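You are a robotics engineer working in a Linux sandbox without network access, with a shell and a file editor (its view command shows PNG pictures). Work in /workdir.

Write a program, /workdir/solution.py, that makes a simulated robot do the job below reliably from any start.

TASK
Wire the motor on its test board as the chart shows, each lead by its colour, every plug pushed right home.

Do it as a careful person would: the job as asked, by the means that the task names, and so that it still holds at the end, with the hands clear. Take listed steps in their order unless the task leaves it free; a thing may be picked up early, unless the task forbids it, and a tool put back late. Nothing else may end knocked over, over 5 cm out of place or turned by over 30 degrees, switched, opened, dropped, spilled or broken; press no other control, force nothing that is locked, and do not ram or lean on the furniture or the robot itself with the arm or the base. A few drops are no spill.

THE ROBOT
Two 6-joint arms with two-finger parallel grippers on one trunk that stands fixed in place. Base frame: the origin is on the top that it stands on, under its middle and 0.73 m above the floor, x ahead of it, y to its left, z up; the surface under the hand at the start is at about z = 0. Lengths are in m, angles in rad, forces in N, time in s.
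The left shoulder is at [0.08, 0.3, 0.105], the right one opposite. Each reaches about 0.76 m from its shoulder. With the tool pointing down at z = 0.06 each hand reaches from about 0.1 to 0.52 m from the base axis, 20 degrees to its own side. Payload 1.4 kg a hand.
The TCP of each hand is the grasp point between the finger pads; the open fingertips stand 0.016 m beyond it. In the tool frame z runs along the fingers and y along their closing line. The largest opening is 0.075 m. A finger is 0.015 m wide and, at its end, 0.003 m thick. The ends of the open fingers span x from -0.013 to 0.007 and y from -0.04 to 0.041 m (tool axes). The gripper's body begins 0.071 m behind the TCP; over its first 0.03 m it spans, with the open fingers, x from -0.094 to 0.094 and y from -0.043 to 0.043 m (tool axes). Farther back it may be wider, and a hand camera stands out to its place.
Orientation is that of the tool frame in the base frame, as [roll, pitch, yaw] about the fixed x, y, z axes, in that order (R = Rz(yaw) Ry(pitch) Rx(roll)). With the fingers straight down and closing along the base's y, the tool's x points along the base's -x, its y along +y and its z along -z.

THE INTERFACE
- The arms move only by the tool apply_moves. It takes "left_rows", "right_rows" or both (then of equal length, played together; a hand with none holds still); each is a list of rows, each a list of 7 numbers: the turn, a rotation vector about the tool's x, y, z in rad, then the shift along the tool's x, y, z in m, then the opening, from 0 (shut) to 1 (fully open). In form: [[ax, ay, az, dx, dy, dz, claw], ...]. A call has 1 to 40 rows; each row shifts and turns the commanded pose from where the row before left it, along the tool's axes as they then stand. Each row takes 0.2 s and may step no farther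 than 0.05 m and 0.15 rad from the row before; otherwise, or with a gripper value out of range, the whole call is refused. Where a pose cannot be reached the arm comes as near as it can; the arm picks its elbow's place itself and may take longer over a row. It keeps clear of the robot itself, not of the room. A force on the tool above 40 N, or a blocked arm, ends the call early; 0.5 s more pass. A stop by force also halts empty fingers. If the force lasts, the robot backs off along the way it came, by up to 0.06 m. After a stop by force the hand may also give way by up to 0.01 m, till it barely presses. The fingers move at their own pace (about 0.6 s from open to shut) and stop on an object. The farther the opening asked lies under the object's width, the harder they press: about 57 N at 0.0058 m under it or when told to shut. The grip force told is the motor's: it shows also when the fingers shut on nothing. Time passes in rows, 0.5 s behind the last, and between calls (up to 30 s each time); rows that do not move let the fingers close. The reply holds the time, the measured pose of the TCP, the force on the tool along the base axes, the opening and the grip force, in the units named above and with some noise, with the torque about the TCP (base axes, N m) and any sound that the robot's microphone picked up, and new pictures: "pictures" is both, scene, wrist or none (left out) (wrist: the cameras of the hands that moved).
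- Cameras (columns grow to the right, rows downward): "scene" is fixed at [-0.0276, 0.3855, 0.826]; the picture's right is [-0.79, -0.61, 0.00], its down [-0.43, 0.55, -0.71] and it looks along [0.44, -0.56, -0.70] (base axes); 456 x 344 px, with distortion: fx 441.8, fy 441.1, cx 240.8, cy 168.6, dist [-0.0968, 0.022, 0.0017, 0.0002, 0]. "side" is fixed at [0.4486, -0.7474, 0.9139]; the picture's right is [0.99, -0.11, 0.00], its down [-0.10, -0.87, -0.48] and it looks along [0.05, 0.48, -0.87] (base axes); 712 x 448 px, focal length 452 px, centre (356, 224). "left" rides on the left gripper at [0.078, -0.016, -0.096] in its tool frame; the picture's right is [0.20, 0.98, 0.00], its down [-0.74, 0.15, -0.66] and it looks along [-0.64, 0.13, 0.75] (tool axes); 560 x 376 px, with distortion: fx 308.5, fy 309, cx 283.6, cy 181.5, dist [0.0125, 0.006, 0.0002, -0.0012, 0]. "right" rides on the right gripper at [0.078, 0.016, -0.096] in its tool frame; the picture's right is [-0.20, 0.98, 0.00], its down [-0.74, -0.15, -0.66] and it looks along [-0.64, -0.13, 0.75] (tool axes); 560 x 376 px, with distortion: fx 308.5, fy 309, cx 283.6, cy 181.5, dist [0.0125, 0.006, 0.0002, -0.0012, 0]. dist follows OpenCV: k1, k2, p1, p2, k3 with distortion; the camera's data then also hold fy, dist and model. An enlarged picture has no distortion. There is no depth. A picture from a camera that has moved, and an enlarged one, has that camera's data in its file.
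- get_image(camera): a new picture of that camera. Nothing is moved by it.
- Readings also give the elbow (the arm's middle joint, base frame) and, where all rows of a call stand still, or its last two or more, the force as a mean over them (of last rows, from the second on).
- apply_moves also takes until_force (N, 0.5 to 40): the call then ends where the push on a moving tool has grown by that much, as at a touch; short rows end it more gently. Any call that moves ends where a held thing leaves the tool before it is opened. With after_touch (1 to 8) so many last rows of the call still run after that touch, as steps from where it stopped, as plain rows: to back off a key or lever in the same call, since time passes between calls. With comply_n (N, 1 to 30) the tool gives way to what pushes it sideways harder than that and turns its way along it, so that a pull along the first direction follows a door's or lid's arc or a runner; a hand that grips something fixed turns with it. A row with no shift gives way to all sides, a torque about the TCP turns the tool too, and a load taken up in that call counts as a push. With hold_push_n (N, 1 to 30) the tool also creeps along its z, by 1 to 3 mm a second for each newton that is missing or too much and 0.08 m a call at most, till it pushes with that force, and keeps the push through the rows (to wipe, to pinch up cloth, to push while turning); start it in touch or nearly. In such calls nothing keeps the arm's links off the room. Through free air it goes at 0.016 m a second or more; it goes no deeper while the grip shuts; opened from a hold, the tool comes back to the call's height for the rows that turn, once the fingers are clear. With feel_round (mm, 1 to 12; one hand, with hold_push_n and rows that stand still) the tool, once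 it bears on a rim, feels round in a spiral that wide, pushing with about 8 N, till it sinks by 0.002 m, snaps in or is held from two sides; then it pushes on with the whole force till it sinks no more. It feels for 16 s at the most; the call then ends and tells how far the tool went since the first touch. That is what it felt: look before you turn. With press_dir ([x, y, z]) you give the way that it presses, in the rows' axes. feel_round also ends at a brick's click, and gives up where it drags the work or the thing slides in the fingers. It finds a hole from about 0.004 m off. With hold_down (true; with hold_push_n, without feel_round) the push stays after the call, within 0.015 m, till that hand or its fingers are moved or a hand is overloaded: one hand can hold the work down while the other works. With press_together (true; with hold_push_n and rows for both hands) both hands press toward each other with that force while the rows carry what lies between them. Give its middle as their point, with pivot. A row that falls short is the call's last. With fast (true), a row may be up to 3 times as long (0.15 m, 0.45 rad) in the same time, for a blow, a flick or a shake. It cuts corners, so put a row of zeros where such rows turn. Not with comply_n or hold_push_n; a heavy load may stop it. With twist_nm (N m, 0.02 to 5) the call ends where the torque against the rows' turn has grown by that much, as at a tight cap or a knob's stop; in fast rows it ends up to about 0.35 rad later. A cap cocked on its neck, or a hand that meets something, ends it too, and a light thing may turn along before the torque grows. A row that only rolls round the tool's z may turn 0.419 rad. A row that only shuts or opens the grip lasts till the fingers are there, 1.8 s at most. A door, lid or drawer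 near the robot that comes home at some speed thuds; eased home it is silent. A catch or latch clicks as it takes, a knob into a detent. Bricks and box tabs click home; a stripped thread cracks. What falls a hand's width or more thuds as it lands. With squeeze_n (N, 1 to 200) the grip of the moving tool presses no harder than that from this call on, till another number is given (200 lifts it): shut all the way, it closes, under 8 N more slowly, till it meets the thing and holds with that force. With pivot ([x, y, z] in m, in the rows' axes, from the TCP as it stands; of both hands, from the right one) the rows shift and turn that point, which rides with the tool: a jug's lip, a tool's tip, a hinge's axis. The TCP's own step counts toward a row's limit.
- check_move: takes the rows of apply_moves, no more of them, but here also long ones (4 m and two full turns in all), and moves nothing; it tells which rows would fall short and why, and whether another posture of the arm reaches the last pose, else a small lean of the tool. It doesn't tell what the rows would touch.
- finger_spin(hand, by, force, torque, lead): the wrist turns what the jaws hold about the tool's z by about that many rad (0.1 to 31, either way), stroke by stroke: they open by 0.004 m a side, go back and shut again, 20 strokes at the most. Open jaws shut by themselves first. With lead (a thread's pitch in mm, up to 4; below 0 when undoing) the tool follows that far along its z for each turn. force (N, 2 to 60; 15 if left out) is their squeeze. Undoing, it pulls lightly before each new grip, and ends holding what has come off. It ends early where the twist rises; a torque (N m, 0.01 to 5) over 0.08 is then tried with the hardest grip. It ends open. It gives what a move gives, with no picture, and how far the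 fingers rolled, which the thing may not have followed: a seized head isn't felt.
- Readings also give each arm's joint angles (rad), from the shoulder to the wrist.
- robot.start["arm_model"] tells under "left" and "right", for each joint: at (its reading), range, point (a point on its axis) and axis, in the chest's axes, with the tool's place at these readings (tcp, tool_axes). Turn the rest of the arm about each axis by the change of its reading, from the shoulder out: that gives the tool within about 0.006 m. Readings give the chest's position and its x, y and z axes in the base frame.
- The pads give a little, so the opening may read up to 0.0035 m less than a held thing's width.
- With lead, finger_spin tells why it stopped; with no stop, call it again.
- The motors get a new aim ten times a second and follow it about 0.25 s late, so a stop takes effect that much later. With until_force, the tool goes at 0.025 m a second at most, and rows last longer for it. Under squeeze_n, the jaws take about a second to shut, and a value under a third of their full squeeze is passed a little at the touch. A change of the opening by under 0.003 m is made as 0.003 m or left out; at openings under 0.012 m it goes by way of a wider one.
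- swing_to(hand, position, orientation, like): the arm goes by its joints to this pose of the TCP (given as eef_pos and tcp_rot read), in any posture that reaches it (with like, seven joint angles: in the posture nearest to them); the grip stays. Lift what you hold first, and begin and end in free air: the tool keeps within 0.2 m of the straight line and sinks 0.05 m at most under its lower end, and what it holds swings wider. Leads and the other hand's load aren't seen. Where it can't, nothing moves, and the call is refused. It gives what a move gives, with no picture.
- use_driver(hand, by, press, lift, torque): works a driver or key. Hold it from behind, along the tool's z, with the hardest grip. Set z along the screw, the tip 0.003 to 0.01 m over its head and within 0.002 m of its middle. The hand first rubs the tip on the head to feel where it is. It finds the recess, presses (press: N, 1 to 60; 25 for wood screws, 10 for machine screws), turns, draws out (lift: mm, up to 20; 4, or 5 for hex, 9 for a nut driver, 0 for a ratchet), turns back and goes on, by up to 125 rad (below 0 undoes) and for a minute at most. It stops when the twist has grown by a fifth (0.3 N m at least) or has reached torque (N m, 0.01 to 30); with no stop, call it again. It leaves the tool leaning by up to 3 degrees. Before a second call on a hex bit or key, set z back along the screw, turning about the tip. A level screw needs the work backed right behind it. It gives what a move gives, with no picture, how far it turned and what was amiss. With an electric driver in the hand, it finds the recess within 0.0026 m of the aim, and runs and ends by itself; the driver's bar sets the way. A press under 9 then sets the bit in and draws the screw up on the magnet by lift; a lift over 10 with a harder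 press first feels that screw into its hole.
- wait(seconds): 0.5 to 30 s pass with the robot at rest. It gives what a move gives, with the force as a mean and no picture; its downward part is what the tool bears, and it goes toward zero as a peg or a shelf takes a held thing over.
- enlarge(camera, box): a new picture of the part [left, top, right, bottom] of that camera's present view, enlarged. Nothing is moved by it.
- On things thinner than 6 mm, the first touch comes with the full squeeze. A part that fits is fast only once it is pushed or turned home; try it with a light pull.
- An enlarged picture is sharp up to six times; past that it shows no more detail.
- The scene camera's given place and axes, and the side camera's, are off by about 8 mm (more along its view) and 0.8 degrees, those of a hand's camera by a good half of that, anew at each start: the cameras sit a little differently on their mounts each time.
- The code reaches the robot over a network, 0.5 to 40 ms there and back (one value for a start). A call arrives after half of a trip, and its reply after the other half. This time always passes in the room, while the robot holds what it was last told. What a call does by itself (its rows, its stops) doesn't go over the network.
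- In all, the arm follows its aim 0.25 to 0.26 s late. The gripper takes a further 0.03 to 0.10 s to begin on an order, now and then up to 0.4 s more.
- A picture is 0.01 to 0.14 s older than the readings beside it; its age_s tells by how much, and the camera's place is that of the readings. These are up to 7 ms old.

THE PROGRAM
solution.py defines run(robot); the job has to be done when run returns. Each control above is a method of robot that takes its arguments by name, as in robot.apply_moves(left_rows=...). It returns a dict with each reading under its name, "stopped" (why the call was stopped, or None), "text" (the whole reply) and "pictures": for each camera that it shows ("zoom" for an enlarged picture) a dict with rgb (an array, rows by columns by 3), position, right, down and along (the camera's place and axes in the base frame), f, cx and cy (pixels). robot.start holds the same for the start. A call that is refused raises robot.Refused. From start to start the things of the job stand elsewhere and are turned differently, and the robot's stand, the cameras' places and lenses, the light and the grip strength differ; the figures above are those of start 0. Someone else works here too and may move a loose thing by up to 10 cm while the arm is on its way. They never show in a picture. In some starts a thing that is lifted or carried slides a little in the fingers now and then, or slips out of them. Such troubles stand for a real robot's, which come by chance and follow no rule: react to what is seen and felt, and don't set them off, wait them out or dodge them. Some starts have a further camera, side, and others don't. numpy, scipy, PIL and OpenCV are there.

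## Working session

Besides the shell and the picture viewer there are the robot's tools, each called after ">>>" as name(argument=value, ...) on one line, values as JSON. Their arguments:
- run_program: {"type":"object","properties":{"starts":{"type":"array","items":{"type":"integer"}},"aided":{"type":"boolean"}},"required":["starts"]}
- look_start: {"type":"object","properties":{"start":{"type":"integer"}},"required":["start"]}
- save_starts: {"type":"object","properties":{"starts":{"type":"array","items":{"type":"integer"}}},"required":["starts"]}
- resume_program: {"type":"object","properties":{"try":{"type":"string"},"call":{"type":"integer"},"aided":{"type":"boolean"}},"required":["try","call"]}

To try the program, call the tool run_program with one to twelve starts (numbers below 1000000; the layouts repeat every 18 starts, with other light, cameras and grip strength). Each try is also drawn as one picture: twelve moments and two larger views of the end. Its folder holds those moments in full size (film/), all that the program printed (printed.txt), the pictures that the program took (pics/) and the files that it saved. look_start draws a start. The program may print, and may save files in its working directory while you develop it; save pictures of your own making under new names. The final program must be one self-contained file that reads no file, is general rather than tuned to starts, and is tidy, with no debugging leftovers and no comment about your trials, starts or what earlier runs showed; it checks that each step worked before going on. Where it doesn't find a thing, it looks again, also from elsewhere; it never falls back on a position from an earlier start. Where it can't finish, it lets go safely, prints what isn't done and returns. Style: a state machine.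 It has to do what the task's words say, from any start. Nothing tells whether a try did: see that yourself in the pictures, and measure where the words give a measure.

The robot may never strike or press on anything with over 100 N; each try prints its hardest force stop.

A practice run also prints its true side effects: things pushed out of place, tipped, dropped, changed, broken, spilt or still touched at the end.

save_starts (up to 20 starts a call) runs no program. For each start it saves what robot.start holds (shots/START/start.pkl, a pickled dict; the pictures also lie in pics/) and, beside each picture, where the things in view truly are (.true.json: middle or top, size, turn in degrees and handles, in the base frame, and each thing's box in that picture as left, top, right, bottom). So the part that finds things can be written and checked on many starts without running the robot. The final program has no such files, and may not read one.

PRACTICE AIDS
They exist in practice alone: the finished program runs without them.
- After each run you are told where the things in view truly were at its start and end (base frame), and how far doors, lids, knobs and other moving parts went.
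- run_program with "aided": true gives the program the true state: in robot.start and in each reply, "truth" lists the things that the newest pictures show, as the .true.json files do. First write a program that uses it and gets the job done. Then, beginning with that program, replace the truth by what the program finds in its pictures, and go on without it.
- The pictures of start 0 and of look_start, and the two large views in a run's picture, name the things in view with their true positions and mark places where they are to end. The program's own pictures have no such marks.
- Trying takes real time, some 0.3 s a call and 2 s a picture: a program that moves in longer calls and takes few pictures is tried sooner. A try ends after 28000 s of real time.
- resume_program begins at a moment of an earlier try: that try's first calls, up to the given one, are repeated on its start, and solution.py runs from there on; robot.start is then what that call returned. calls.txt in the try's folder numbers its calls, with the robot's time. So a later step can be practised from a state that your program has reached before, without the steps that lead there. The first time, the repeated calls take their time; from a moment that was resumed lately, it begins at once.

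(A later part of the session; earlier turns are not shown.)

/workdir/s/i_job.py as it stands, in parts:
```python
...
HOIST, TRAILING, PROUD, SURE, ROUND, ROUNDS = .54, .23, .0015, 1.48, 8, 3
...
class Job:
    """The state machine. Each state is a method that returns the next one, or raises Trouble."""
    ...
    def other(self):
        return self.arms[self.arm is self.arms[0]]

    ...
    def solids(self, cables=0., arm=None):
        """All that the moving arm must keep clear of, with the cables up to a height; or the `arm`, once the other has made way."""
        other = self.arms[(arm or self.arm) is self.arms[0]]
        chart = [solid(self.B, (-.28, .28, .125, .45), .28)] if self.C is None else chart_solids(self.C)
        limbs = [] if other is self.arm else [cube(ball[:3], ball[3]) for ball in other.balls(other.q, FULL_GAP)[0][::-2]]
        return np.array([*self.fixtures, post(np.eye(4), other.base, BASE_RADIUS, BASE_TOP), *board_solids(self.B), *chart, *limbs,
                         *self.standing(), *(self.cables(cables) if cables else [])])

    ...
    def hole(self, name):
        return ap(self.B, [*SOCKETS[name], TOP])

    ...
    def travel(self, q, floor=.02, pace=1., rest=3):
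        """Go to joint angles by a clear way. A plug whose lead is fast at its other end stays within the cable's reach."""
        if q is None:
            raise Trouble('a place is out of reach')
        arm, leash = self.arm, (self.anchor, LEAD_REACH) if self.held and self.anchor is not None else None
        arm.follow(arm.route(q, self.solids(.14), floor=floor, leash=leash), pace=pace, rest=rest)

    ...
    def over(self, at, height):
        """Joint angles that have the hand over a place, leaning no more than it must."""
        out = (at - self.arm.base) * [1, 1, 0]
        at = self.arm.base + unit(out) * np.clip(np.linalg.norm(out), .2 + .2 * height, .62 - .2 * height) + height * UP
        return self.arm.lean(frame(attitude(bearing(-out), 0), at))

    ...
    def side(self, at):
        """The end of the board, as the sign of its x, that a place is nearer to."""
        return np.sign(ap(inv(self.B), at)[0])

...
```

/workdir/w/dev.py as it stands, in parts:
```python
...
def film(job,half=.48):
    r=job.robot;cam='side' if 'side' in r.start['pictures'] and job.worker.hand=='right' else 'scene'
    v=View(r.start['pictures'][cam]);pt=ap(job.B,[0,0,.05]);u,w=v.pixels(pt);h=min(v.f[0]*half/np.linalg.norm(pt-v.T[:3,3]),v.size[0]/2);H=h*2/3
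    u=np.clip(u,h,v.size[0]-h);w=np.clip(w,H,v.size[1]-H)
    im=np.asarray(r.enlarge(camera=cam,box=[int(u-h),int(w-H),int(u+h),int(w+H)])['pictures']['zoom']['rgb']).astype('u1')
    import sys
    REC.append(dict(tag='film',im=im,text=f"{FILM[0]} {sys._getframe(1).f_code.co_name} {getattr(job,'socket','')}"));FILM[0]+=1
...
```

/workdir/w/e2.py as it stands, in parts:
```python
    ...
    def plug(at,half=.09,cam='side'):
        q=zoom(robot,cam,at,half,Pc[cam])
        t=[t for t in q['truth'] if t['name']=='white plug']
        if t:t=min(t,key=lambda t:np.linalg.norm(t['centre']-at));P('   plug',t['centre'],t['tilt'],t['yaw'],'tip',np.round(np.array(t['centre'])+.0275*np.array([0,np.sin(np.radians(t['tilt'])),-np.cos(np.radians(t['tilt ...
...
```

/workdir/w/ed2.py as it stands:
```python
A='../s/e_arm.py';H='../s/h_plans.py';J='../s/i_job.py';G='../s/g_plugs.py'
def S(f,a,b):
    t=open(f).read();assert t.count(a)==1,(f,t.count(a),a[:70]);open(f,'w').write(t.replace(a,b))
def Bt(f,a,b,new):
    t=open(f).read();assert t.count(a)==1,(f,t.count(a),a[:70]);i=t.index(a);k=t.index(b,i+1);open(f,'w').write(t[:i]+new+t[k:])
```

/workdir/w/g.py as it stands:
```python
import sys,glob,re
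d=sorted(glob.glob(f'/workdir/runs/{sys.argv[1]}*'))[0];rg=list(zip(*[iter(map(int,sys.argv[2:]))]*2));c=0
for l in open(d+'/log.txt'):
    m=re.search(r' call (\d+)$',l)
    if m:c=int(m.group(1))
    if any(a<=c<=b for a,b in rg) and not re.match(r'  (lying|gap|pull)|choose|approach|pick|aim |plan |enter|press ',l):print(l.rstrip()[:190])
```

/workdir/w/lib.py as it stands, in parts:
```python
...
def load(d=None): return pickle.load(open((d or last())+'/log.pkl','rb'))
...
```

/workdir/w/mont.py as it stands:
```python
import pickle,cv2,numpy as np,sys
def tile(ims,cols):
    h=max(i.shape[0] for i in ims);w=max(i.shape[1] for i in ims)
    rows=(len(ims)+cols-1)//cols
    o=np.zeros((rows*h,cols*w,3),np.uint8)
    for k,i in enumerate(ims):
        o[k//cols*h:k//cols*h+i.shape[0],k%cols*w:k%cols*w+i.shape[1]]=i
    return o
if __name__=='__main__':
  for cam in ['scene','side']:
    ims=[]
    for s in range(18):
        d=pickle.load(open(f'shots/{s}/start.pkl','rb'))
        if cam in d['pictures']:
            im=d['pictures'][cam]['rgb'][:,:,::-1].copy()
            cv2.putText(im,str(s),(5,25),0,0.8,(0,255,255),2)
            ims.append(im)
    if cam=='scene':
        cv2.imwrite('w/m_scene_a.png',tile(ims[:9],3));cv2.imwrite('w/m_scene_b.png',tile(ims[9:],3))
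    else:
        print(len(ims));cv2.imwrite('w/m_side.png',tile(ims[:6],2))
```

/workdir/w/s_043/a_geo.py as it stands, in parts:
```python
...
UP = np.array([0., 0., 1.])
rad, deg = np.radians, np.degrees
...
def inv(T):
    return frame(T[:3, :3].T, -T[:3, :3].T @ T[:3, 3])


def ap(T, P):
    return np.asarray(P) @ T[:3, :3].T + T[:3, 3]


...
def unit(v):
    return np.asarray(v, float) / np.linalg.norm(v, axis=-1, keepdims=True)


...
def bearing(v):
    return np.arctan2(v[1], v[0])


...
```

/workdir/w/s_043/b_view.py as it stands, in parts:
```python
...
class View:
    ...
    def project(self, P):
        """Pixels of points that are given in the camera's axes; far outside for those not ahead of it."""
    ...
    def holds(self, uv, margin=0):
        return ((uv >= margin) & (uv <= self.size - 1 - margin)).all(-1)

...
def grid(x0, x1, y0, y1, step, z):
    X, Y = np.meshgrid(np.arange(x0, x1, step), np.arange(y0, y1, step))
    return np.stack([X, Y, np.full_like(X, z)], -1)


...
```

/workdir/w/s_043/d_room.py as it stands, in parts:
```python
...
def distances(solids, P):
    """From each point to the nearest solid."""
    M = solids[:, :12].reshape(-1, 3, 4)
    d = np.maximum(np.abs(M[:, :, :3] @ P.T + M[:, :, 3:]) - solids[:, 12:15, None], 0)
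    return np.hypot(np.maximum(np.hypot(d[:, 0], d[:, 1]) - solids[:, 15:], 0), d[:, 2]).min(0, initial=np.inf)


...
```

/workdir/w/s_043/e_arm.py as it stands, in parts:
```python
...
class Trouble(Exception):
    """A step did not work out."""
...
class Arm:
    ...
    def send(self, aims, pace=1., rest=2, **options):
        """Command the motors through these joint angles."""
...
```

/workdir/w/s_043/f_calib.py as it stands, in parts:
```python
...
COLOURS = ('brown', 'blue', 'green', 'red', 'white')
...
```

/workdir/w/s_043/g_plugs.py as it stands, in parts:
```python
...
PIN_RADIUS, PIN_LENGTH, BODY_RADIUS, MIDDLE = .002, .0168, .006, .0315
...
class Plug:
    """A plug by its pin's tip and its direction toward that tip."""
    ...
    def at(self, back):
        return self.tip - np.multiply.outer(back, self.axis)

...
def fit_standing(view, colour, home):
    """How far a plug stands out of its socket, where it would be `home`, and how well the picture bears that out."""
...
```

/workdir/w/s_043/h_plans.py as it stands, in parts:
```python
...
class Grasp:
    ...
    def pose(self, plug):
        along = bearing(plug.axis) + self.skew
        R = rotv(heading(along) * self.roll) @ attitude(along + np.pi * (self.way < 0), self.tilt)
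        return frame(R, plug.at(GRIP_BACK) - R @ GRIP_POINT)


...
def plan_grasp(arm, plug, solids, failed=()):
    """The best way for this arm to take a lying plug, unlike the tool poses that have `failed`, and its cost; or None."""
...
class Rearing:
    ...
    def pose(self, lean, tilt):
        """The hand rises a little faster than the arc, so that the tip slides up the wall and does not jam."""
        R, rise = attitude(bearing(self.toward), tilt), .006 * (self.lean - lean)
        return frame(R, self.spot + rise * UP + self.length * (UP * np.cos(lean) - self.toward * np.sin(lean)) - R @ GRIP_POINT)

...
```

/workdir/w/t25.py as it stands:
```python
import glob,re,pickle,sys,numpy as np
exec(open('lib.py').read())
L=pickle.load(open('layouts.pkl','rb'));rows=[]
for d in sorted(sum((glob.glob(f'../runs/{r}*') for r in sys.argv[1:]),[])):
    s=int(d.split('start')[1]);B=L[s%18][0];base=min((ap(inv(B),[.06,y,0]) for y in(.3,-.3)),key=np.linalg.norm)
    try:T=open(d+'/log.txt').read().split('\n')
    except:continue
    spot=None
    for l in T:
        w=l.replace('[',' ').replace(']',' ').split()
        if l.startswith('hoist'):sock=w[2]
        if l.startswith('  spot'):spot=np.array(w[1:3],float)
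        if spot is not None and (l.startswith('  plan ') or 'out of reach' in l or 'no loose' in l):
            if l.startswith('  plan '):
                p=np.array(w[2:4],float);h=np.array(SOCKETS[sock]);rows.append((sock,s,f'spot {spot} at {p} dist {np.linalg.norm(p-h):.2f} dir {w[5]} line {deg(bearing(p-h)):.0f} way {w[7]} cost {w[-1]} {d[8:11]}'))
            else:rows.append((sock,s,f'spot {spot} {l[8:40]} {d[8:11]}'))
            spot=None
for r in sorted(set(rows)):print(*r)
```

```bash
cd /workdir/w; python3 t25.py 040 042 043 | cut -c1-120; python3 - <<'E'
exec(open('lib.py').read())
L=pickle.load(open('layouts.pkl','rb'))
for s in range(18):
    B=L[s][0];bases=[ap(inv(B),[.06,y,0]) for y in(.3,-.3)]
    print(s,'L',bases[0][:2].round(2),'R',bases[1][:2].round(2),'pole',ap(inv(B),[.02,0,0])[:2].round(2),'chart',ap(inv(B)@L[s][1],[0,0,0])[:2].round(2),round(deg(bearing((inv(B)@L[s][1])[:,0]))))
E
```

```text
C1 1 spot [ 0.3 -0.2] at [ 0.357 -0.03 ] dist 0.23 dir -4 line 1 way -1 cost 56 043
C1 1 spot [0.32 0.06] at [0.283 0.056] dist 0.18 dir 49 line 30 way -1 cost 46 040
C1 1 spot [0.32 0.06] at [0.288 0.04 ] dist 0.18 dir 33 line 25 way -1 cost 46 042
C1 2 spot [ 0.32 -0.12] at [ 0.325 -0.065] dist 0.20 dir 60 line -8 way 1 cost 28 040
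C1 2 spot [ 0.34 -0.04] at [0.365 0.003] dist 0.24 dir 14 line 9 way -1 cost 71 040
C1 3 spot [ 0.32 -0.12] at [ 0.262 -0.11 ] dist 0.16 dir -47 line -29 way 1 cost 0 040
C1 4 spot [0.34 0.  ] at [0.306 0.104] dist 0.23 dir 39 line 38 way -1 cost 68 040
C1 5 spot [ 0.32 -0.12] at [ 0.253 -0.191] dist 0.20 dir -58 line -51 way 1 cost 0 042
C1 7 spot [0.3 0.1] at [0.423 0.005] dist 0.30 dir 0 line 8 way -1 cost 71 040
C1 8 spot [ 0.28 -0.12] at [ 0.119 -0.19 ] dist 0.15 dir -124 line -93 way 1 cost 35 040
C1 10 spot [0.3  0.08] at [0.258 0.15 ] dist 0.23 dir 60 line 55 way -1 cost 56 040
C1 10 spot [0.32 0.08] at [0.243 0.122] dist 0.20 dir 62 line 53 way -1 cost 46 043
C1 11 spot [ 0.3  -0.18] at [ 0.058 -0.177] dist 0.16 dir -134 line -116 way 1 cost 4 043
C1 11 spot [ 0.34 -0.06] at [ 0.271 -0.133] dist 0.17 dir -46 line -34 way 1 cost 7 042
C1 11 spot [0.28 0.1 ] at [0.2   0.168] dist 0.22 dir 78 line 70 way -1 cost 295 040
C1 11 spot [0.28 0.1 ] at [0.209 0.114] dist 0.17 dir 70 line 61 way -1 cost 49 040
C1 12 spot [ 0.34 -0.06] at [ 0.238 -0.111] dist 0.14 dir -151 line -34 way 1 cost 7 040
C1 12 spot [ 0.34 -0.06] at [ 0.279 -0.158] dist 0.20 dir -51 line -39 way 1 cost 0 042
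C1 13 spot [0.3 0.1] at [0.262 0.097] dist 0.19 dir 58 line 44 way -1 cost 64 040
C1 14 spot [ 0.3  -0.12] at [0.186 0.093] dist 0.14 dir 97 line 65 way 1 cost 188 040
C1 17 spot [ 0.28 -0.2 ] at [ 0.248 -0.122] dist 0.15 dir -37 line -35 way 1 cost 14 043
C2 1 spot [ 0.3  -0.22] at [ 0.294 -0.19 ] dist 0.20 dir -43 line -33 way 1 cost 28 043
C2 1 spot [ 0.34 -0.02] at [ 0.34  -0.076] dist 0.21 dir 2 line 1 way -1 cost 46 040
C2 1 spot [ 0.34 -0.04] at [ 0.32  -0.029] dist 0.20 dir 11 line 15 way -1 cost 46 042
C2 2 spot [ 0.34 -0.06] at [ 0.344 -0.159] dist 0.23 dir -26 line -20 way -1 cost 49 040
C2 3 spot [ 0.34 -0.12] at [ 0.287 -0.143] dist 0.17 dir -45 line -21 way 1 cost 0 040
C2 5 spot [ 0.34 -0.12] at [ 0.278 -0.203] dist 0.20 dir -51 line -39 way 1 cost 0 042
C2 7 spot [ 0.34 -0.12] at [ 0.258 -0.166] dist 0.16 dir -55 line -33 way 1 cost 0 040
C2 8 spot [ 0.34 -0.06] at [0.276 0.07 ] dist 0.21 dir 62 line 45 way -1 cost 71 040
C2 10 spot [ 0.28 -0.24] at [ 0.094 -0.202] dist 0.13 dir -122 line -105 way 1 cost 101 043
C2 10 spot [ 0.34 -0.02] at [0.286 0.004] dist 0.18 dir 20 line 28 way -1 cost 42 040
C2 11 spot [ 0.32 -0.14] at [ 0.271 -0.193] dist 0.18 dir -68 line -38 way 1 cost 0 043
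C2 11 spot [ 0.34 -0.04] at [0.33  0.069] dist 0.25 dir 48 line 36 way -1 cost 68 040
C2 11 spot [ 0.34 -0.06] at [0.288 0.037] dist 0.20 dir 44 line 36 way -1 cost 47 042
C2 12 spot [ 0.32 -0.12] at [ 0.228 -0.184] dist 0.15 dir 161 line -45 way 1 cost 4 040
C2 12 spot [ 0.34 -0.06] at [ 0.256 -0.09 ] dist 0.13 dir -41 line -4 way 1 cost 0 042
C2 13 spot [0.34 0.  ] at [0.315 0.088] dist 0.25 dir 52 line 42 way -1 cost 74 040
C2 14 spot [0.32 0.  ] at [0.301 0.11 ] dist 0.26 dir 57 line 47 way -1 cost 56 040
C2 17 spot [ 0.28 -0.24] at [ 0.203 -0.244] dist 0.18 dir -79 line -65 way -1 cost 428 043
C2 17 spot [ 0.28 -0.24] at [ 0.218 -0.253] dist 0.20 dir -77 line -62 way 1 cost 64 043
C2 17 spot [ 0.28 -0.24] the white plug is out of reach 043
E 1 spot [ 0.24 -0.18] at [ 0.066 -0.209] dist 0.14 dir -109 line -65 way 1 cost 0 043
E 1 spot [ 0.24 -0.18] at [ 0.18  -0.131] dist 0.18 dir -129 line -16 way 1 cost 108 043
E 1 spot [ 0.28 -0.12] at [ 0.237 -0.123] dist 0.23 dir -23 line -10 way -1 cost 52 042
E 1 spot [ 0.28 -0.12] the green plug is out of reach 042
E 1 spot [ 0.3  -0.12] at [ 0.228 -0.094] dist 0.22 dir 39 line -3 way -1 cost 35 042
E 5 spot [ 0.28 -0.12] at [ 0.165 -0.166] dist 0.18 dir -24 line -28 way 1 cost 21 042
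E 10 spot [ 0.24 -0.16] at [0.292 0.002] dist 0.30 dir 171 line 16 way 1 cost 10 043
E 10 spot [ 0.24 -0.16] the green plug is out of reach 043
E 11 spot [ 0.24 -0.16] at [ 0.052 -0.244] dist 0.17 dir -98 line -75 way 1 cost 0 043
E 11 spot [ 0.28 -0.12] at [ 0.153 -0.207] dist 0.19 dir -48 line -41 way 1 cost 103 042
E 12 spot [ 0.28 -0.12] at [ 0.149 -0.208] dist 0.19 dir -45 line -42 way 1 cost 0 042
E 17 spot [ 0.24 -0.16] at [-0.004 -0.135] dist 0.06 dir -159 line -101 way 1 cost 217 043
E 17 spot [ 0.24 -0.16] no loose green plug is seen 043
E 17 spot [ 0.24 -0.16] the green plug is out of reach 043
L 1 spot [-0.34  0.06] at [-0.337 -0.031] dist 0.23 dir -57 line -170 way 1 cost 0 040
L 2 spot [-0.34  0.08] at [-0.246 -0.   ] dist 0.14 dir -67 line -176 way 1 cost 0 040
L 3 spot [-0.32  0.02] at [-0.303 -0.018] dist 0.20 dir -137 line -172 way 1 cost 0 040
L 4 spot [-0.34  0.  ] at [ 0.08  -0.113] dist 0.23 dir 2 line -33 way 1 cost 157 040
L 4 spot [-0.34  0.  ] at [-0.24   0.046] dist 0.14 dir -47 line 165 way 1 cost 0 040
L 5 spot [-0.32  0.04] at [-0.285  0.032] dist 0.18 dir -160 line 173 way 1 cost 0 040
L 7 spot [-0.32  0.04] at [-0.315 -0.002] dist 0.21 dir -144 line -177 way 1 cost 0 040
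L 8 spot [-0.34  0.1 ] at [-0.257 -0.023] dist 0.15 dir -122 line -168 way 1 cost 0 040
L 10 spot [-0.34  0.08] at [-0.347 -0.018] dist 0.24 dir -67 line -173 way 1 cost 0 040
L 11 spot [-0.34  0.06] at [-0.332 -0.027] dist 0.23 dir -71 line -171 way 1 cost 0 040
L 12 spot [-0.34  0.  ] at [-0.31   0.001] dist 0.20 dir -143 line -178 way 1 cost 0 040
L 13 spot [-0.34  0.04] at [-0.241  0.012] dist 0.13 dir -69 line 179 way 1 cost 26 040
L 13 spot [-0.34  0.04] at [-0.253  0.042] dist 0.15 dir -90 line 167 way 1 cost 12 040
L 13 spot [-0.34  0.04] no loose brown plug is seen 040
L 14 spot [-0.34  0.02] at [-0.272  0.013] dist 0.16 dir -147 line 179 way 1 cost 0 040
N 1 spot [-0.34  0.04] at [-0.291  0.059] dist 0.21 dir 158 line 153 way 1 cost 14 040
N 2 spot [-0.34  0.08] at [-0.272  0.089] dist 0.21 dir 151 line 143 way 1 cost 21 040
N 3 spot [-0.3   0.02] at [-0.292 -0.029] dist 0.18 dir -153 line 178 way 1 cost 0 040
N 4 spot [-0.34  0.  ] at [-0.308  0.052] dist 0.22 dir 155 line 156 way -1 cost 35 040
N 5 spot [-0.3   0.04] at [-0.304  0.01 ] dist 0.20 dir -126 line 167 way 1 cost 0 040
N 5 spot [-0.3   0.04] at [-0.318  0.014] dist 0.21 dir -160 line 167 way 1 cost 0 040
N 7 spot [-0.3   0.04] at [-0.239  0.106] dist 0.19 dir 126 line 133 way -1 cost 38 040
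N 8 spot [-0.34  0.1 ] at [-0.33   0.046] dist 0.24 dir 174 line 160 way 1 cost 0 040
N 10 spot [-0.34  0.08] at [-0.282  0.165] dist 0.26 dir 126 line 131 way -1 cost 35 040
N 11 spot [-0.34  0.06] at [-0.271  0.117] dist 0.22 dir 152 line 137 way 1 cost 37 040
N 12 spot [-0.34  0.  ] at [-0.346 -0.006] dist 0.24 dir 160 line 173 way 1 cost 31 040
N 13 spot [-0.34  0.04] at [-0.334 -0.012] dist 0.23 dir -173 line 174 way 1 cost 0 040
N 14 spot [-0.34  0.02] at [-0.338  0.016] dist 0.23 dir -151 line 167 way 1 cost 0 040
PE 1 spot [-0.34  0.04] at [-0.237  0.062] dist 0.19 dir -103 line 132 way 1 cost 0 040
PE 1 spot [-0.34  0.04] at [-0.252  0.062] dist 0.20 dir -36 line 135 way 1 cost 0 040
PE 2 spot [-0.34  0.08] at [-0.231  0.016] dist 0.16 dir 12 line 142 way 1 cost 0 040
PE 2 spot [-0.34  0.08] at [-0.244  0.005] dist 0.16 dir -56 line 148 way 1 cost 19 040
PE 3 spot [-0.3   0.02] at [-0.279 -0.009] dist 0.18 dir -169 line 157 way 1 cost 0 040
PE 4 spot [-0.34  0.  ] at [-0.237  0.041] dist 0.18 dir -32 line 136 way 1 cost 0 040
PE 5 spot [-0.28  0.04] at [-0.221 -0.016] dist 0.13 dir -51 line 150 way 1 cost 45 040
PE 7 spot [-0.3   0.02] at [-0.304 -0.048] dist 0.20 dir -160 line 171 way 1 cost 0 040
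PE 8 spot [ 0.28 -0.12] at [ 0.212 -0.028] dist 0.33 dir 156 line 9 way 1 cost 16 040
PE 8 spot [-0.34  0.1 ] at [-0.324  0.063] dist 0.26 dir 160 line 146 way 1 cost 14 040
PE 10 spot [-0.34  0.08] at [-0.341 -0.023] dist 0.24 dir -69 line 166 way 1 cost 0 040
PE 11 spot [-0.34  0.06] at [-0.229  0.023] dist 0.16 dir -44 line 139 way 1 cost 0 040
PE 11 spot [-0.34 -0.06] at [-0.265  0.01 ] dist 0.18 dir -84 line 150 way 1 cost 0 040
PE 12 spot [ 0.28 -0.1 ] at [ 0.201 -0.163] dist 0.32 dir -79 line -15 way 1 cost 5 040
PE 12 spot [-0.28  0.1 ] at [-0.255 -0.009] dist 0.16 dir -71 line 154 way 1 cost 0 040
PE 13 spot [-0.36  0.02] at [-0.512  0.014] dist 0.41 dir -164 line 167 way 1 cost 14 040
PE 14 spot [ 0.28 -0.1 ] at [ 0.242 -0.017] dist 0.36 dir -120 line 10 way 1 cost 0 040
PE 14 spot [-0.34  0.02] at [-0.287  0.015] dist 0.20 dir 169 line 152 way 1 cost 18 040
PE 14 spot [-0.34  0.02] at [-0.306  0.044] dist 0.23 dir -122 line 148 way 1 cost 0 040
U1 1 spot [-0.3   0.06] at [-0.278 -0.011] dist 0.24 dir -175 line 174 way 1 cost 0 043
U1 1 spot [-0.34  0.04] at [-0.253  0.002] dist 0.22 dir 163 line 170 way 1 cost 18 042
U1 5 spot [-0.28  0.04] no loose brown plug is seen 042
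U1 10 spot [-0.3   0.06] at [-0.243  0.038] dist 0.22 dir -178 line 160 way 1 cost 4 043
U1 11 spot [-0.3   0.06] at [-0.27   0.014] dist 0.24 dir 170 line 168 way 1 cost 4 043
U1 11 spot [-0.34  0.06] at [-0.263  0.004] dist 0.23 dir 172 line 170 way 1 cost 0 042
U1 12 spot [-0.34  0.  ] no loose brown plug is seen 042
U1 17 spot [-0.3   0.06] at [-0.248  0.039] dist 0.22 dir -172 line 161 way 1 cost 4 043
U2 1 spot [-0.3   0.02] at [-0.233  0.058] dist 0.24 dir 123 line 145 way -1 cost 35 043
U2 1 spot [-0.34  0.04] at [-0.219  0.057] dist 0.23 dir 117 line 143 way -1 cost 35 042
U2 5 spot [-0.28  0.04] at [-0.263 -0.071] dist 0.23 dir -174 line 178 way 1 cost 8 042
U2 10 spot [-0.32  0.1 ] at [-0.254  0.015] dist 0.24 dir 164 line 156 way 1 cost 18 043
U2 11 spot [-0.3   0.04] at [-0.238 -0.023] dist 0.21 dir 177 line 164 way 1 cost 4 043
U2 11 spot [-0.34  0.06] at [-0.198  0.08 ] dist 0.23 dir 110 line 135 way -1 cost 53 042
U2 12 spot [-0.34  0.  ] at [-0.314 -0.047] dist 0.28 dir 167 line 173 way 1 cost 14 042
U2 17 spot [-0.32  0.08] at [-0.218 -0.077] dist 0.18 dir -154 line 179 way 1 cost 10 043
0 L [-0.54  0.1 ] R [-0.1  -0.31] pole [-0.34 -0.14] chart [-0.07  0.16] 11
1 L [-0.14 -0.21] R [ 0.46 -0.25] pole [ 0.15 -0.27] chart [0.01 0.18] -10
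2 L [-0.16 -0.21] R [ 0.44 -0.28] pole [ 0.14 -0.29] chart [-0.02  0.18] -7
3 L [-0.54  0.09] R [-0.09 -0.31] pole [-0.34 -0.14] chart [-0.06  0.14] 3
4 L [-0.1  -0.24] R [ 0.49 -0.18] pole [ 0.2  -0.25] chart [-0.04  0.16] 5
5 L [-0.51  0.11] R [-0.08 -0.31] pole [-0.32 -0.13] chart [-0.05  0.15] -5
6 L [-0.48 -0.21] R [ 0.12 -0.23] pole [-0.18 -0.26] chart [-0.06  0.19] 1
7 L [-0.53  0.09] R [-0.08 -0.31] pole [-0.33 -0.14] chart [-0.06  0.18] -1
8 L [-0.22 -0.21] R [ 0.37 -0.3 ] pole [ 0.07 -0.3 ] chart [0.06 0.17] -7
9 L [-0.19 -0.25] R [ 0.41 -0.3 ] pole [ 0.1  -0.32] chart [0.03 0.17] -10
10 L [-0.15 -0.2 ] R [ 0.44 -0.27] pole [ 0.14 -0.27] chart [0.04 0.2 ] -5
11 L [-0.14 -0.19] R [ 0.45 -0.25] pole [ 0.15 -0.26] chart [-0.03  0.17] -10
12 L [-0.17 -0.29] R [ 0.43 -0.27] pole [ 0.13 -0.32] chart [0.03 0.19] 4
13 L [-0.16 -0.23] R [ 0.44 -0.23] pole [ 0.14 -0.27] chart [-0.    0.18] 4
14 L [-0.11 -0.22] R [ 0.49 -0.16] pole [ 0.19 -0.23] chart [-0.05  0.17] 4
15 L [-0.19 -0.24] R [ 0.41 -0.26] pole [ 0.11 -0.29] chart [-0.03  0.19] -8
16 L [-0.17 -0.25] R [ 0.43 -0.22] pole [ 0.13 -0.27] chart [-0.01  0.19] 11
17 L [-0.15 -0.17] R [ 0.44 -0.23] pole [ 0.14 -0.24] chart [0.04 0.2 ] 0
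```

```bash
cd /workdir/w; cat t24.py | head -30; python3 - <<'E'
exec(open('lib.py').read())
class R: pass
r=R();r.start=pickle.load(open('../shots/1/start.pkl','rb'))
j=Job(r);j.arm=j.arms[0];a=j.arm
for h in(.54,.4,.33,.25,.16):
    print(h,[(rr,round(deg(np.arccos(-a.pose(j.over(a.base+[rr,0,0],h))[2,2])))) for rr in(.25,.3,.35,.4,.45,.5,.55)])
E
```

```text
__name__='x';exec(open('w/t23.py').read())
for run,call,place in(('042_start11',503,(-.3,0,0)),('042_start5',424,None)):
    j,a=job(run,call,dict(U1='brown',L='brown',U2='blue'));j.take_up('blue','N')
    if place:q=np.array([ 0.8287,-0.1677,0.2714,1.3673,-0.007,0.07]);fl=.06
    else:q=np.array([1.2227,0.1224,0.3222,1.1819,0.1101,1.8878]);fl=.02;a.gap=.045
    t=time.time()
    try:print(np.array(a.route(q,j.solids(.14),floor=fl)))
    except Trouble as e:print(e)
    print(time.time()-t)
    spots = ap(j.B, grid(-.45, .55, -.3, .3, .025, .12).reshape(-1, 3));spots=spots[np.linalg.norm((spots - j.anchor)[:, :2], axis=1) < LEAD_REACH + .06]
    sight = Sight(cast(spots, -UP + 0 * spots, np.array(board_solids(j.B))) + .01 * UP, j.screens(), .27)
    sight.weights += 40 * np.exp(-(np.linalg.norm(sight.spots - ap(j.B,[-.26,0,0]), axis=1) / .08) ** 2);w0=sight.weights.copy();eyes=[];ims=[]
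    for k in range(12):
        t=time.time();q=sight.vantage(a,j.solids(.16),eyes);a.read=q;eyes.append(a.eye)
        Q=sight.quality(a,a.T);sight.weights*=1-ramp(Q,0,.4)*.9
        print(k,round(time.time()-t,1),ap(inv(j.B),a.eye),q.round(1),round(sight.weights.sum()/w0.sum(),3),(sight.weights/w0>.5).mean().round(2))
    for nm,s in (('locate',Sight(ap(j.B, HOLES), j.screens(), .3)),('insp',Sight(np.array([j.hole(n) + .015 * UP for n in ('L','N','PE','U1')]), j.screens(), .19, .8)),('chart',Sight(ap(j.C@CHART_FACE, grid(-.18, .19, .08, .25, .04, .01).reshape(-1, 3)), board_solids(j.B), .36, 0, (j.C@CHART_FACE)[:3, 2]))):
        eyes=[]
        for k in range(3):
            q=s.vantage(a,j.solids(.16),eyes);a.read=q;eyes.append(a.eye);Q=s.quality(a,a.T);print(nm,ap(inv(j.B),a.eye),Q.round(1) if len(Q)<11 else (Q.mean(),(Q>0).mean()))
0.54 [(0.25, 87), (0.3, 87), (0.35, 87), (0.4, 90), (0.45, 93), (0.5, 99), (0.55, 102)]
0.4 [(0.25, 51), (0.3, 51), (0.35, 54), (0.4, 60), (0.45, 63), (0.5, 69), (0.55, 75)]
0.33 [(0.25, 39), (0.3, 39), (0.35, 39), (0.4, 42), (0.45, 48), (0.5, 57), (0.55, 63)]
0.25 [(0.25, 21), (0.3, 21), (0.35, 24), (0.4, 27), (0.45, 33), (0.5, 42), (0.55, 51)]
0.16 [(0.25, 0), (0.3, 3), (0.35, 6), (0.4, 9), (0.45, 18), (0.5, 27), (0.55, 39)]
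```

```bash
cd /workdir/w; cat f.py; python3 - <<'E'
import pickle
for s in (10,17):
    R=pickle.load(open(f'../runs/043_start{s}/log.pkl','rb'))
    print([r['text'] for r in R if r['tag']=='film' and 'hoist' in r['text']])
E
```

```text
# f.py run tag(s) cols scale [first [count]]
exec(open('/workdir/w/lib.py').read())
a=sys.argv;d=last() if a[1]=='-' else sorted(glob.glob(f'/workdir/runs/{a[1]}*'))[0];R=[r for r in load(d) if r['tag'] in a[2].split(',')]
sel=list(enumerate(R))
if len(a)>5:
    sel=[sel[int(i)] for i in a[5].split(',') if i] if ',' in a[5] else sel[int(a[5]):][:int(a[6]) if len(a)>6 else 99]
ims=[]
for n,r in sel:
    if 'im' in r:ims.append(label(np.ascontiguousarray(r['im'][...,::-1]),r['text']));continue
    v=fat(r['v']);im=bgr(v.whole)
    for c,ps in r.get('loose',{}).items():
        for tip,ax,sc in ps:
            uv=v.pixels(np.array([tip,tip-.055*ax]));dots(im,uv[0],(0,255,255),2);dots(im,uv[1],(255,0,255),2);cv2.putText(im,f'{c[:2]}{sc:.1f}',tuple(uv[1].astype(int)),0,.45,(0,255,255),1)
    if 'held' in r:
        p=Plug(*r['held']).moved(inv(r['mount']));dots(im,v.project(plug_points(p.tip,p.axis,plug_edges()[0])),(0,255,255))
    if 'fit' in r:
        p=Plug(*r['fit']).moved(inv(v.T));dots(im,v.project(plug_points(p.tip,p.axis,plug_edges()[0])),(0,255,255))
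    if r.get('CB') is not None:dots(im,v.project(ap(r['CB'],EDGE)),(255,0,255))
    ims.append(label(im,f"{n} {r['tag']} {r['socket']}"))
print(d,len(R));show(ims,int(a[3]),float(a[4]))
['1 hoist U1', '2 hoist U1', '7 hoist U2', '8 hoist U2', '15 hoist E', '16 hoist E', '22 hoist E', '23 hoist E', '29 hoist E', '30 hoist E', '33 hoist C1', '34 hoist C1', '41 hoist C2', '42 hoist C2', '52 hoist E', '53 hoist E', '59 hoist E', '60 hoist E', '66 hoist E', '67 hoist E', '73 hoist E', '74 hoist E', '80 hoist E', '81 hoist E']
['3 hoist U1', '4 hoist U1', '10 hoist U2', '11 hoist U2', '16 hoist E', '17 hoist E', '23 hoist E', '24 hoist E', '30 hoist E', '31 hoist E', '35 hoist C1', '36 hoist C1', '43 hoist C2', '44 hoist C2', '50 hoist C2', '51 hoist C2', '57 hoist C2', '58 hoist C2']
```

```bash
cd /workdir/w; python3 f.py 043_start10 film 3 .75 15,16,17,18,22,23,33,34,41,42,43,44
```

```text
/workdir/runs/043_start10 84
```

View /workdir/w/a.png

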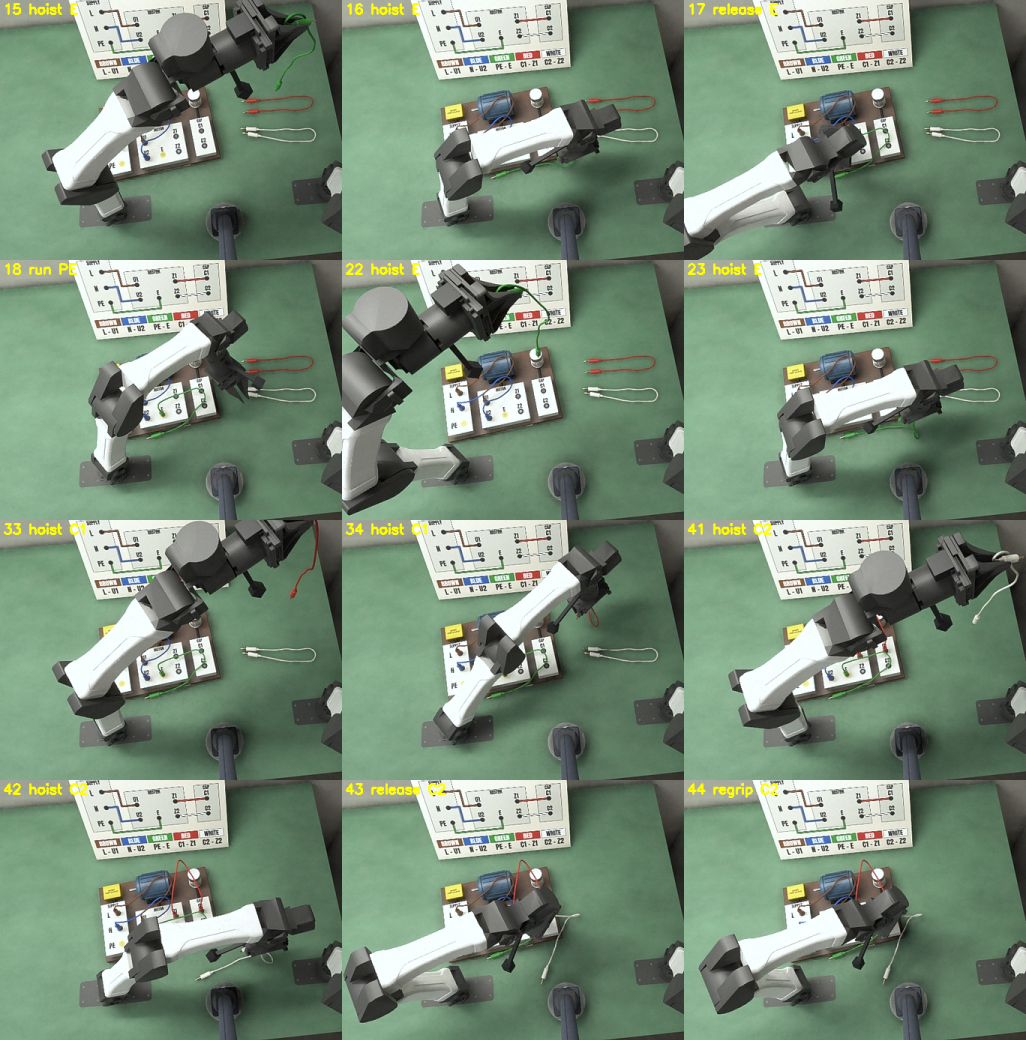

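```bash
cd /workdir/w; cat > e.py <<'E'
from ed2 import *
Bt(J,"        arm, ends = self.arm, np.array([self.landed, 1, 1])","        P('  spot'",'''        arm, hole = self.arm, self.hole(self.socket) * [1, 1, 0]
        for height in (.15, .3, .42, HOIST):
            self.travel(self.over(self.plug.at(.09), height), pace=.5, rest=0)
        arm.send([], rest=6)
        film(self)  #D
        spot = self.landing(hole)
        line = unit(spot - hole)
        self.travel(self.over(spot, HOIST), pace=.4, rest=5)
        for along, height in ((0, .4), (0, .33), (.05, .29), (.12, .24), (.17, .18)):
            self.travel(self.over(spot - along * line, height), pace=.4, rest=0)
        self.plug = Plug(hole + (TRAILING + MIDDLE) * line, line)
        self.loose[self.colour] = [self.plug]
        self.paid_out[self.colour].append(self.plug.at(MIDDLE))
''')
S(J,"    def hoist(self):",'''    def landing(self, hole):
        """Where to set a hanging plug down, so that it trails to a free place in good reach, and to a new one if it has had to be redone."""
        self.loose[self.colour] = []
        spots, base = ap(self.B, [self.landed, 1, 1] * grid(.3, .39, -.18, .11, .02, 0).reshape(-1, 3)), self.arm.base
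        clutter, lines = self.clutter(), unit(spots - hole)
        ends = hole + TRAILING * lines
        cost = np.maximum(np.linalg.norm(spots - base, axis=1) - .48, 0) + 3 * np.maximum(.24 - np.linalg.norm(ends - base, axis=1), 0)
        cost += .04 * (lines * unit(ends - base)).sum(1) + sum(.08 * np.exp(-(np.linalg.norm(ends - old, axis=1) / .05) ** 2) for old in self.paid_out[self.colour])
        return spots[(cost - np.minimum(distances(clutter, spots), .1) / 2 - np.minimum(distances(clutter, ends), .08)).argmin()]

    def hoist(self):''')
S(J,"""        self.looks, self.presses =""","""        self.paid_out = {colour: [] for colour in COLOURS}
        self.looks, self.presses =""")
S(A,"""            P = ap(inv(self.mount), at)
            if not self.lens.holds(self.lens.project(P), -20):
                raise Trouble('what is to be looked at is out of sight')
""","""            if not self.sees(at):
                raise Trouble('what is to be looked at is out of sight')
            P = ap(inv(self.mount), at)
""")
S(A,"    def look(self, at=None","""    def sees(self, at):
        return self.lens.holds(self.lens.project(ap(inv(self.mount), at)), -20)

    def look(self, at=None""")
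S(J,"""        out, score = fit_standing(self.arm.look(ap(inv(self.arm.T), home.at(MIDDLE))), self.seated[name], home)
""","""        at = ap(inv(self.arm.T), home.at(MIDDLE))
        if not self.arm.sees(at):
            return None
        out, score = fit_standing(self.arm.look(at), self.seated[name], home)
""")
S(J,"""        if not options:
            raise Trouble(f'the {self.colour} plug is out of reach')
""","""        if all(option[0] > 320 for option in options):
            raise Trouble(f'the {self.colour} plug is out of reach')
""")
E
python3 e.py; cat t23.py | head -20; cat > t26.py <<'E'
exec(open('lib.py').read())
L=pickle.load(open('layouts.pkl','rb'))
class R: pass
def P(*a):pass
for s in (1,17,8,14,12,0,5,6):
    r=R();r.start=pickle.load(open(f'../shots/{s}/start.pkl','rb'))
    j=Job(r);j.B,j.C=L[s];j.arm=j.worker=min(j.arms,key=lambda a:np.linalg.norm(a.base-j.B[:3,3]));j.colour='green'
    o=j.other();o.read=np.array([np.sign(o.base[1])*.6,-.55,.35,1,0,0])
    for n in (('U1','U2','E','C1','C2') if s!=6 else ('L','N','PE','Z1','Z2')):
        j.socket=n;j.landed=j.side(j.hole(n));j.paid_out['green']=[];out=[]
        for k in range(3):
            h=j.hole(n)*[1,1,0];sp=j.landing(h);line=unit(sp-h);p=Plug(h+(TRAILING+MIDDLE)*line+BODY_RADIUS*UP,line);j.paid_out['green'].append(p.at(MIDDLE))
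            g,c=plan_grasp(j.arm,p,j.solids()) if k==0 else (None,0)
            out.append(f'{ap(inv(j.B),sp)[:2].round(2)}->{ap(inv(j.B),p.at(MIDDLE))[:2].round(2)}'+(f' way {g and g.way} c{c:.0f}' if k==0 else ''))
        print(s,n,*out)
E
python3 t26.py
```

```text
exec(open('w/lib.py').read())
P=lambda *a:None
class Rb:pass
W=dict(brown=['L','U1'],blue=['N','U2'],green=['PE','E'],red=['C1','Z1'],white=['C2','Z2'])
def job(run,call,seated):
    s=int(run.split('start')[1]);d='runs/'+run
    rb=Rb();rb.start=pickle.load(open(f'shots/{s}/start.pkl','rb'));j=Job(rb);R=load(d);r=[r for r in R if r['tag']=='seek'][0];j.B,j.C=r['B'],r['C'];j.wiring=W
    j.arm=a=j.worker=min(j.arms,key=lambda a:np.linalg.norm(a.base-j.B[:3,3]))
    for x in j.arms:x.read=np.array([np.sign(x.base[1])*.6,-.55,.35,1,0,0])
    C,A=pickle.load(open(d+'/calls.pkl','rb'));a.read=[x for x in A if x[0]<=call][-1][2]
    off=[l for l in open(d+'/log.txt') if l.startswith('cal ')][0].split('[')[1].split(']')[0];a.offset=rad(np.array(off.split(),float))
    j.seated=seated;a.span=a.gap=.015
    return j,a
if __name__=='__main__':
  for run,call,place in(('042_start11',503,(-.3,0,0)),('042_start5',424,None)):
    j,a=job(run,call,dict(U1='brown',L='brown',U2='blue'));j.take_up('blue','N')
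    if place:q=vantage(a,ap(j.B,place),j.solids(.16),np.array(board_solids(j.B)+chart_solids(j.C)),[],.28,-.1);fl=.06
    else:
        ax=j.B[:3,:3]@heading(rad(-174));p=Plug(ap(j.B,[-.263,-.071,.006])+MIDDLE*ax,ax);T=Grasp(1,0,5,-5).pose(p);q=a.lean(shifted(T,-.065*T[:3,2]));fl=.02;a.gap=.045
    S=j.solids(.14);print(a.q,q,ap(inv(j.B),a.T[:3,3]),ap(inv(j.B),a.pose(q)[:3,3]))
1 U1 [-0.32 -0.  ]->[-0.27 -0.01] way 1 c0 [-0.32  0.1 ]->[-0.25  0.06] [-0.34 -0.  ]->[-0.27 -0.01]
1 U2 [-0.36  0.04]->[-0.25  0.  ] way 1 c22 [-0.3  0.1]->[-0.23  0.05] [-0.32  0.02]->[-0.25 -0.  ]
1 E [ 0.3  -0.18]->[ 0.22 -0.15] way -1 c35 [ 0.3  -0.04]->[ 0.23 -0.05] [ 0.3 -0.1]->[ 0.24 -0.1 ]
1 C1 [ 0.3  -0.18]->[ 0.3  -0.18] way 1 c21 [ 0.3  -0.06]->[ 0.35 -0.07] [0.3 0. ]->[0.35 0.01]
1 C2 [ 0.3  -0.18]->[ 0.33 -0.19] way -1 c64 [ 0.3  -0.08]->[ 0.36 -0.08] [ 0.3  -0.02]->[ 0.34 -0.01]
17 U1 [-0.38  0.1 ]->[-0.25  0.05] way 1 c14 [-0.3  0.1]->[-0.24  0.07] [-0.3   0.02]->[-0.26  0.01]
17 U2 [-0.3  0.1]->[-0.23  0.05] way -1 c35 [-0.3  0.1]->[-0.23  0.05] [-0.36  0.04]->[-0.25  0.  ]
17 E [ 0.3  -0.08]->[ 0.24 -0.08] way -1 c35 [ 0.3  -0.18]->[ 0.22 -0.15] [ 0.3 -0. ]->[ 0.23 -0.02]
17 C1 [ 0.3  -0.16]->[ 0.31 -0.17] way -1 c56 [ 0.3  -0.06]->[ 0.35 -0.07] [ 0.3 -0. ]->[0.35 0.01]
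17 C2 [ 0.32 -0.12]->[ 0.35 -0.13] way -1 c49 [ 0.3  -0.02]->[ 0.34 -0.01] [ 0.3  -0.18]->[ 0.33 -0.19]
8 U1 [-0.38  0.06]->[-0.26  0.03] way 1 c0 [-0.3  0.1]->[-0.24  0.07] [-0.38  0.06]->[-0.26  0.03]
8 U2 [-0.3   0.06]->[-0.24  0.03] way 1 c4 [-0.3  0.1]->[-0.23  0.05] [-0.3   0.06]->[-0.24  0.03]
8 E [ 0.3  -0.16]->[ 0.23 -0.14] way -1 c38 [ 0.3  -0.06]->[ 0.24 -0.06] [ 0.3  -0.18]->[ 0.22 -0.15]
8 C1 [ 0.3  -0.16]->[ 0.31 -0.17] way -1 c56 [ 0.3  -0.08]->[ 0.35 -0.09] [ 0.3  -0.02]->[ 0.35 -0.02]
8 C2 [ 0.3  -0.14]->[ 0.34 -0.15] way -1 c71 [ 0.3  -0.06]->[ 0.35 -0.05] [ 0.3 -0. ]->[0.33 0.02]
14 U1 [-0.38 -0.02]->[-0.27 -0.03] way 1 c14 [-0.34  0.1 ]->[-0.25  0.06] [-0.38 -0.04]->[-0.27 -0.04]
14 U2 [-0.32 -0.02]->[-0.26 -0.03] way 1 c22 [-0.34  0.1 ]->[-0.24  0.04] [-0.32 -0.02]->[-0.26 -0.03]
14 E [ 0.34 -0.08]->[ 0.24 -0.08] way -1 c35 [0.3  0.02]->[ 0.22 -0.01] [ 0.32 -0.14]->[ 0.23 -0.12]
14 C1 [ 0.32 -0.14]->[ 0.33 -0.14] way -1 c72 [ 0.32 -0.04]->[ 0.36 -0.04] [0.3  0.04]->[0.34 0.06]
14 C2 [ 0.32 -0.14]->[ 0.35 -0.15] way -1 c82 [ 0.3  -0.04]->[ 0.35 -0.03] [0.3  0.04]->[0.31 0.05]
12 U1 [-0.36 -0.08]->[-0.27 -0.07] way 1 c0 [-0.34  0.06]->[-0.26  0.03] [-0.3  0.1]->[-0.24  0.07]
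12 U2 [-0.38 -0.06]->[-0.27 -0.07] way 1 c0 [-0.38  0.08]->[-0.25  0.02] [-0.3  0.1]->[-0.23  0.05]
12 E [ 0.3  -0.18]->[ 0.22 -0.15] way -1 c35 [ 0.3  -0.08]->[ 0.24 -0.08] [ 0.3  -0.18]->[ 0.22 -0.15]
12 C1 [ 0.3  -0.18]->[ 0.3  -0.18] way 1 c18 [ 0.3 -0.1]->[ 0.34 -0.12] [ 0.3  -0.04]->[ 0.36 -0.04]
12 C2 [ 0.3  -0.14]->[ 0.34 -0.15] way -1 c56 [ 0.3  -0.08]->[ 0.36 -0.08] [ 0.3  -0.18]->[ 0.33 -0.19]
0 U1 [-0.38  0.02]->[-0.26  0.  ] way 1 c14 [-0.36  0.08]->[-0.25  0.04] [-0.3  -0.06]->[-0.27 -0.06]
0 U2 [-0.38  0.02]->[-0.26 -0.02] way 1 c14 [-0.36  0.08]->[-0.24  0.02] [-0.38 -0.06]->[-0.27 -0.07]
0 E [ 0.3  -0.18]->[ 0.22 -0.15] way 1 c27 [ 0.3  -0.06]->[ 0.24 -0.06] [ 0.34 -0.12]->[ 0.24 -0.11]
0 C1 [ 0.3  -0.18]->[ 0.3  -0.18] way 1 c0 [ 0.32 -0.08]->[ 0.35 -0.09] [ 0.3  -0.02]->[ 0.35 -0.02]
0 C2 [ 0.3  -0.18]->[ 0.33 -0.19] way 1 c18 [ 0.32 -0.08]->[ 0.36 -0.08] [ 0.3  -0.02]->[ 0.34 -0.01]
5 U1 [-0.36  0.02]->[-0.26  0.  ] way 1 c14 [-0.32  0.1 ]->[-0.25  0.06] [-0.38 -0.  ]->[-0.27 -0.01]
5 U2 [-0.36  0.02]->[-0.26 -0.01] way -1 c35 [-0.3   0.08]->[-0.23  0.04] [-0.38 -0.18]->[-0.26 -0.14]
5 E [ 0.3  -0.18]->[ 0.22 -0.15] way 1 c18 [ 0.3  -0.06]->[ 0.24 -0.06] [ 0.3 -0. ]->[ 0.23 -0.02]
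5 C1 [ 0.3  -0.18]->[ 0.3  -0.18] way 1 c0 [ 0.32 -0.08]->[ 0.35 -0.09] [ 0.3 -0. ]->[0.35 0.01]
5 C2 [ 0.3  -0.18]->[ 0.33 -0.19] way 1 c14 [ 0.34 -0.08]->[ 0.36 -0.08] [ 0.3  -0.02]->[ 0.34 -0.01]
6 L [-0.32 -0.18]->[-0.28 -0.14] way 1 c10 [-0.3  -0.04]->[-0.33 -0.05] [-0.3   0.02]->[-0.34  0.02]
6 N [-0.32 -0.18]->[-0.3  -0.17] way 1 c21 [-0.32 -0.06]->[-0.34 -0.06] [-0.3   0.02]->[-0.33  0.03]
6 PE [-0.32 -0.18]->[-0.32 -0.18] way -1 c64 [-0.32 -0.06]->[-0.34 -0.06] [-0.3   0.02]->[-0.31  0.03]
6 Z1 [ 0.3  -0.04]->[ 0.28 -0.04] way 1 c4 [0.32 0.1 ]->[0.26 0.07] [0.3  0.02]->[0.28 0.01]
6 Z2 [ 0.32 -0.04]->[ 0.28 -0.05] way 1 c14 [0.3  0.08]->[0.24 0.04] [0.32 0.02]->[0.27 0.  ]
```

```bash
cd /workdir/w; sed -i 's/sum(.08 \* np.exp(-(np.linalg.norm(ends - old/sum(.15 * np.exp(-(np.linalg.norm(ends - old/' ../s/i_job.py; python3 g.py 043_start1 800 960 | cut -c1-260; echo; python3 g.py 043_start11 690 800 | cut -c1-260
```

```text
  entry [-0.6 -0.5  3.4] [ 1.  -0.3 10.6] N [ 1.  -0.3 10.6 -0.5 -0.6 -0.1]
  press 15:13.6/11.4 18:14.9/13.7 21:15.8/14.7 24:20.3/16.5* 27:20.7/18.8* [ 4.5 -2.1 20.7 -1.3 -1.8  0.2]
release green E call 818
  board [-0.381 -0.273  1.345] [-0.252  0.393  0.067] 8 7 10 5 7 8 10 10 10 10
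  out E 0.3 0.72
seek green PE call 826
  plan left [ 0.18  -0.131  0.006] -129 1.64 1 [  0. -15. -10.] 108
  grip 0.0106 [-0.824  2.772  8.243] 68
rear green PE call 852
  hold ('PE',) left 9 2.19
  site [ 0.126 -0.107  0.028] 77 [66.     2.383]
  wall [-2.5 -0.8]
TROUBLE a move was stopped: stopped in row 4 (left hand): the held thing left the tool; the commanded pose is now the measured one
drop green PE call 875
locate green PE call 879
  located [ 0.66   1.765 -1.482] 0.2 0 0 0 4 8 6 10 7 6 0
seek green PE call 882
  plan left [ 0.168 -0.165  0.006] 73 1.58 1 [12.  0. 20.] 47
  grip 0.0106 [-4.712  1.056 12.067] 110
rear green PE call 910
  hold ('PE',) left 9 2.19
  site [ 0.138 -0.107  0.028] 103 [72.    37.935]
  wall [-2.3  1.8]
  arc 3.3:63+38/32 3.0:59+38/33 3.2:56+38/33 3.8:47+39/33 3.4:44+39/35 3.9:45+32/36 4.2:44+26/37 4.2:48+19/37 4.5:48+19/37 4.5:48+19/37 4.5:48+18/37 4.4:46+18/37 4.3:44+18/37 4.1:48+12/38
  held [12.913  1.155 44.526] [16.966  1.673] 0.57
TROUBLE the plug in the hand is not seen
lay green PE call 956
  laid [ 0.09  -0.18   0.006] 0

seek green PE call 694
  plan left [ 0.052 -0.244  0.006] -98 1.58 1 [ 0.  0. -5.] 0
  grip 0.0105 [-1.882  1.121  8.835] 87
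rear green PE call 716
  hold ('PE',) left 4 2.56
  site [ 0.126 -0.107  0.028] 90 [66.    21.182]
  wall [-2.2  0.3]
TROUBLE a move was stopped: stopped in row 8 (left hand): the held thing left the tool; the commanded pose is now the measured one
drop green PE call 739
locate green PE call 743
  located [-1.217  0.628 -0.946] 0.3 2 1 0 6 8 8 7 10 3 10
seek green PE call 746
  plan left [ 0.028 -0.146  0.006] 104 1.6 1 [0. 0. 0.] 4
  grip 0.0105 [-2.375 -0.346  8.976] 90
rear green PE call 771
  hold ('PE',) left 4 2.56
  site [ 0.126 -0.107  0.028] 90 [66.    23.974]
  wall [-1.  -1.5]
  arc 3.3:53+24/29 2.5:37+24/28 1.5:34+18/34 2.0:31+12/34 2.5:28+5/34 3.1:23+-3/34 3.2:14+-8/35
  held [ 2.486 -0.012 46.818] [14.838 -0.126] 0.93
```

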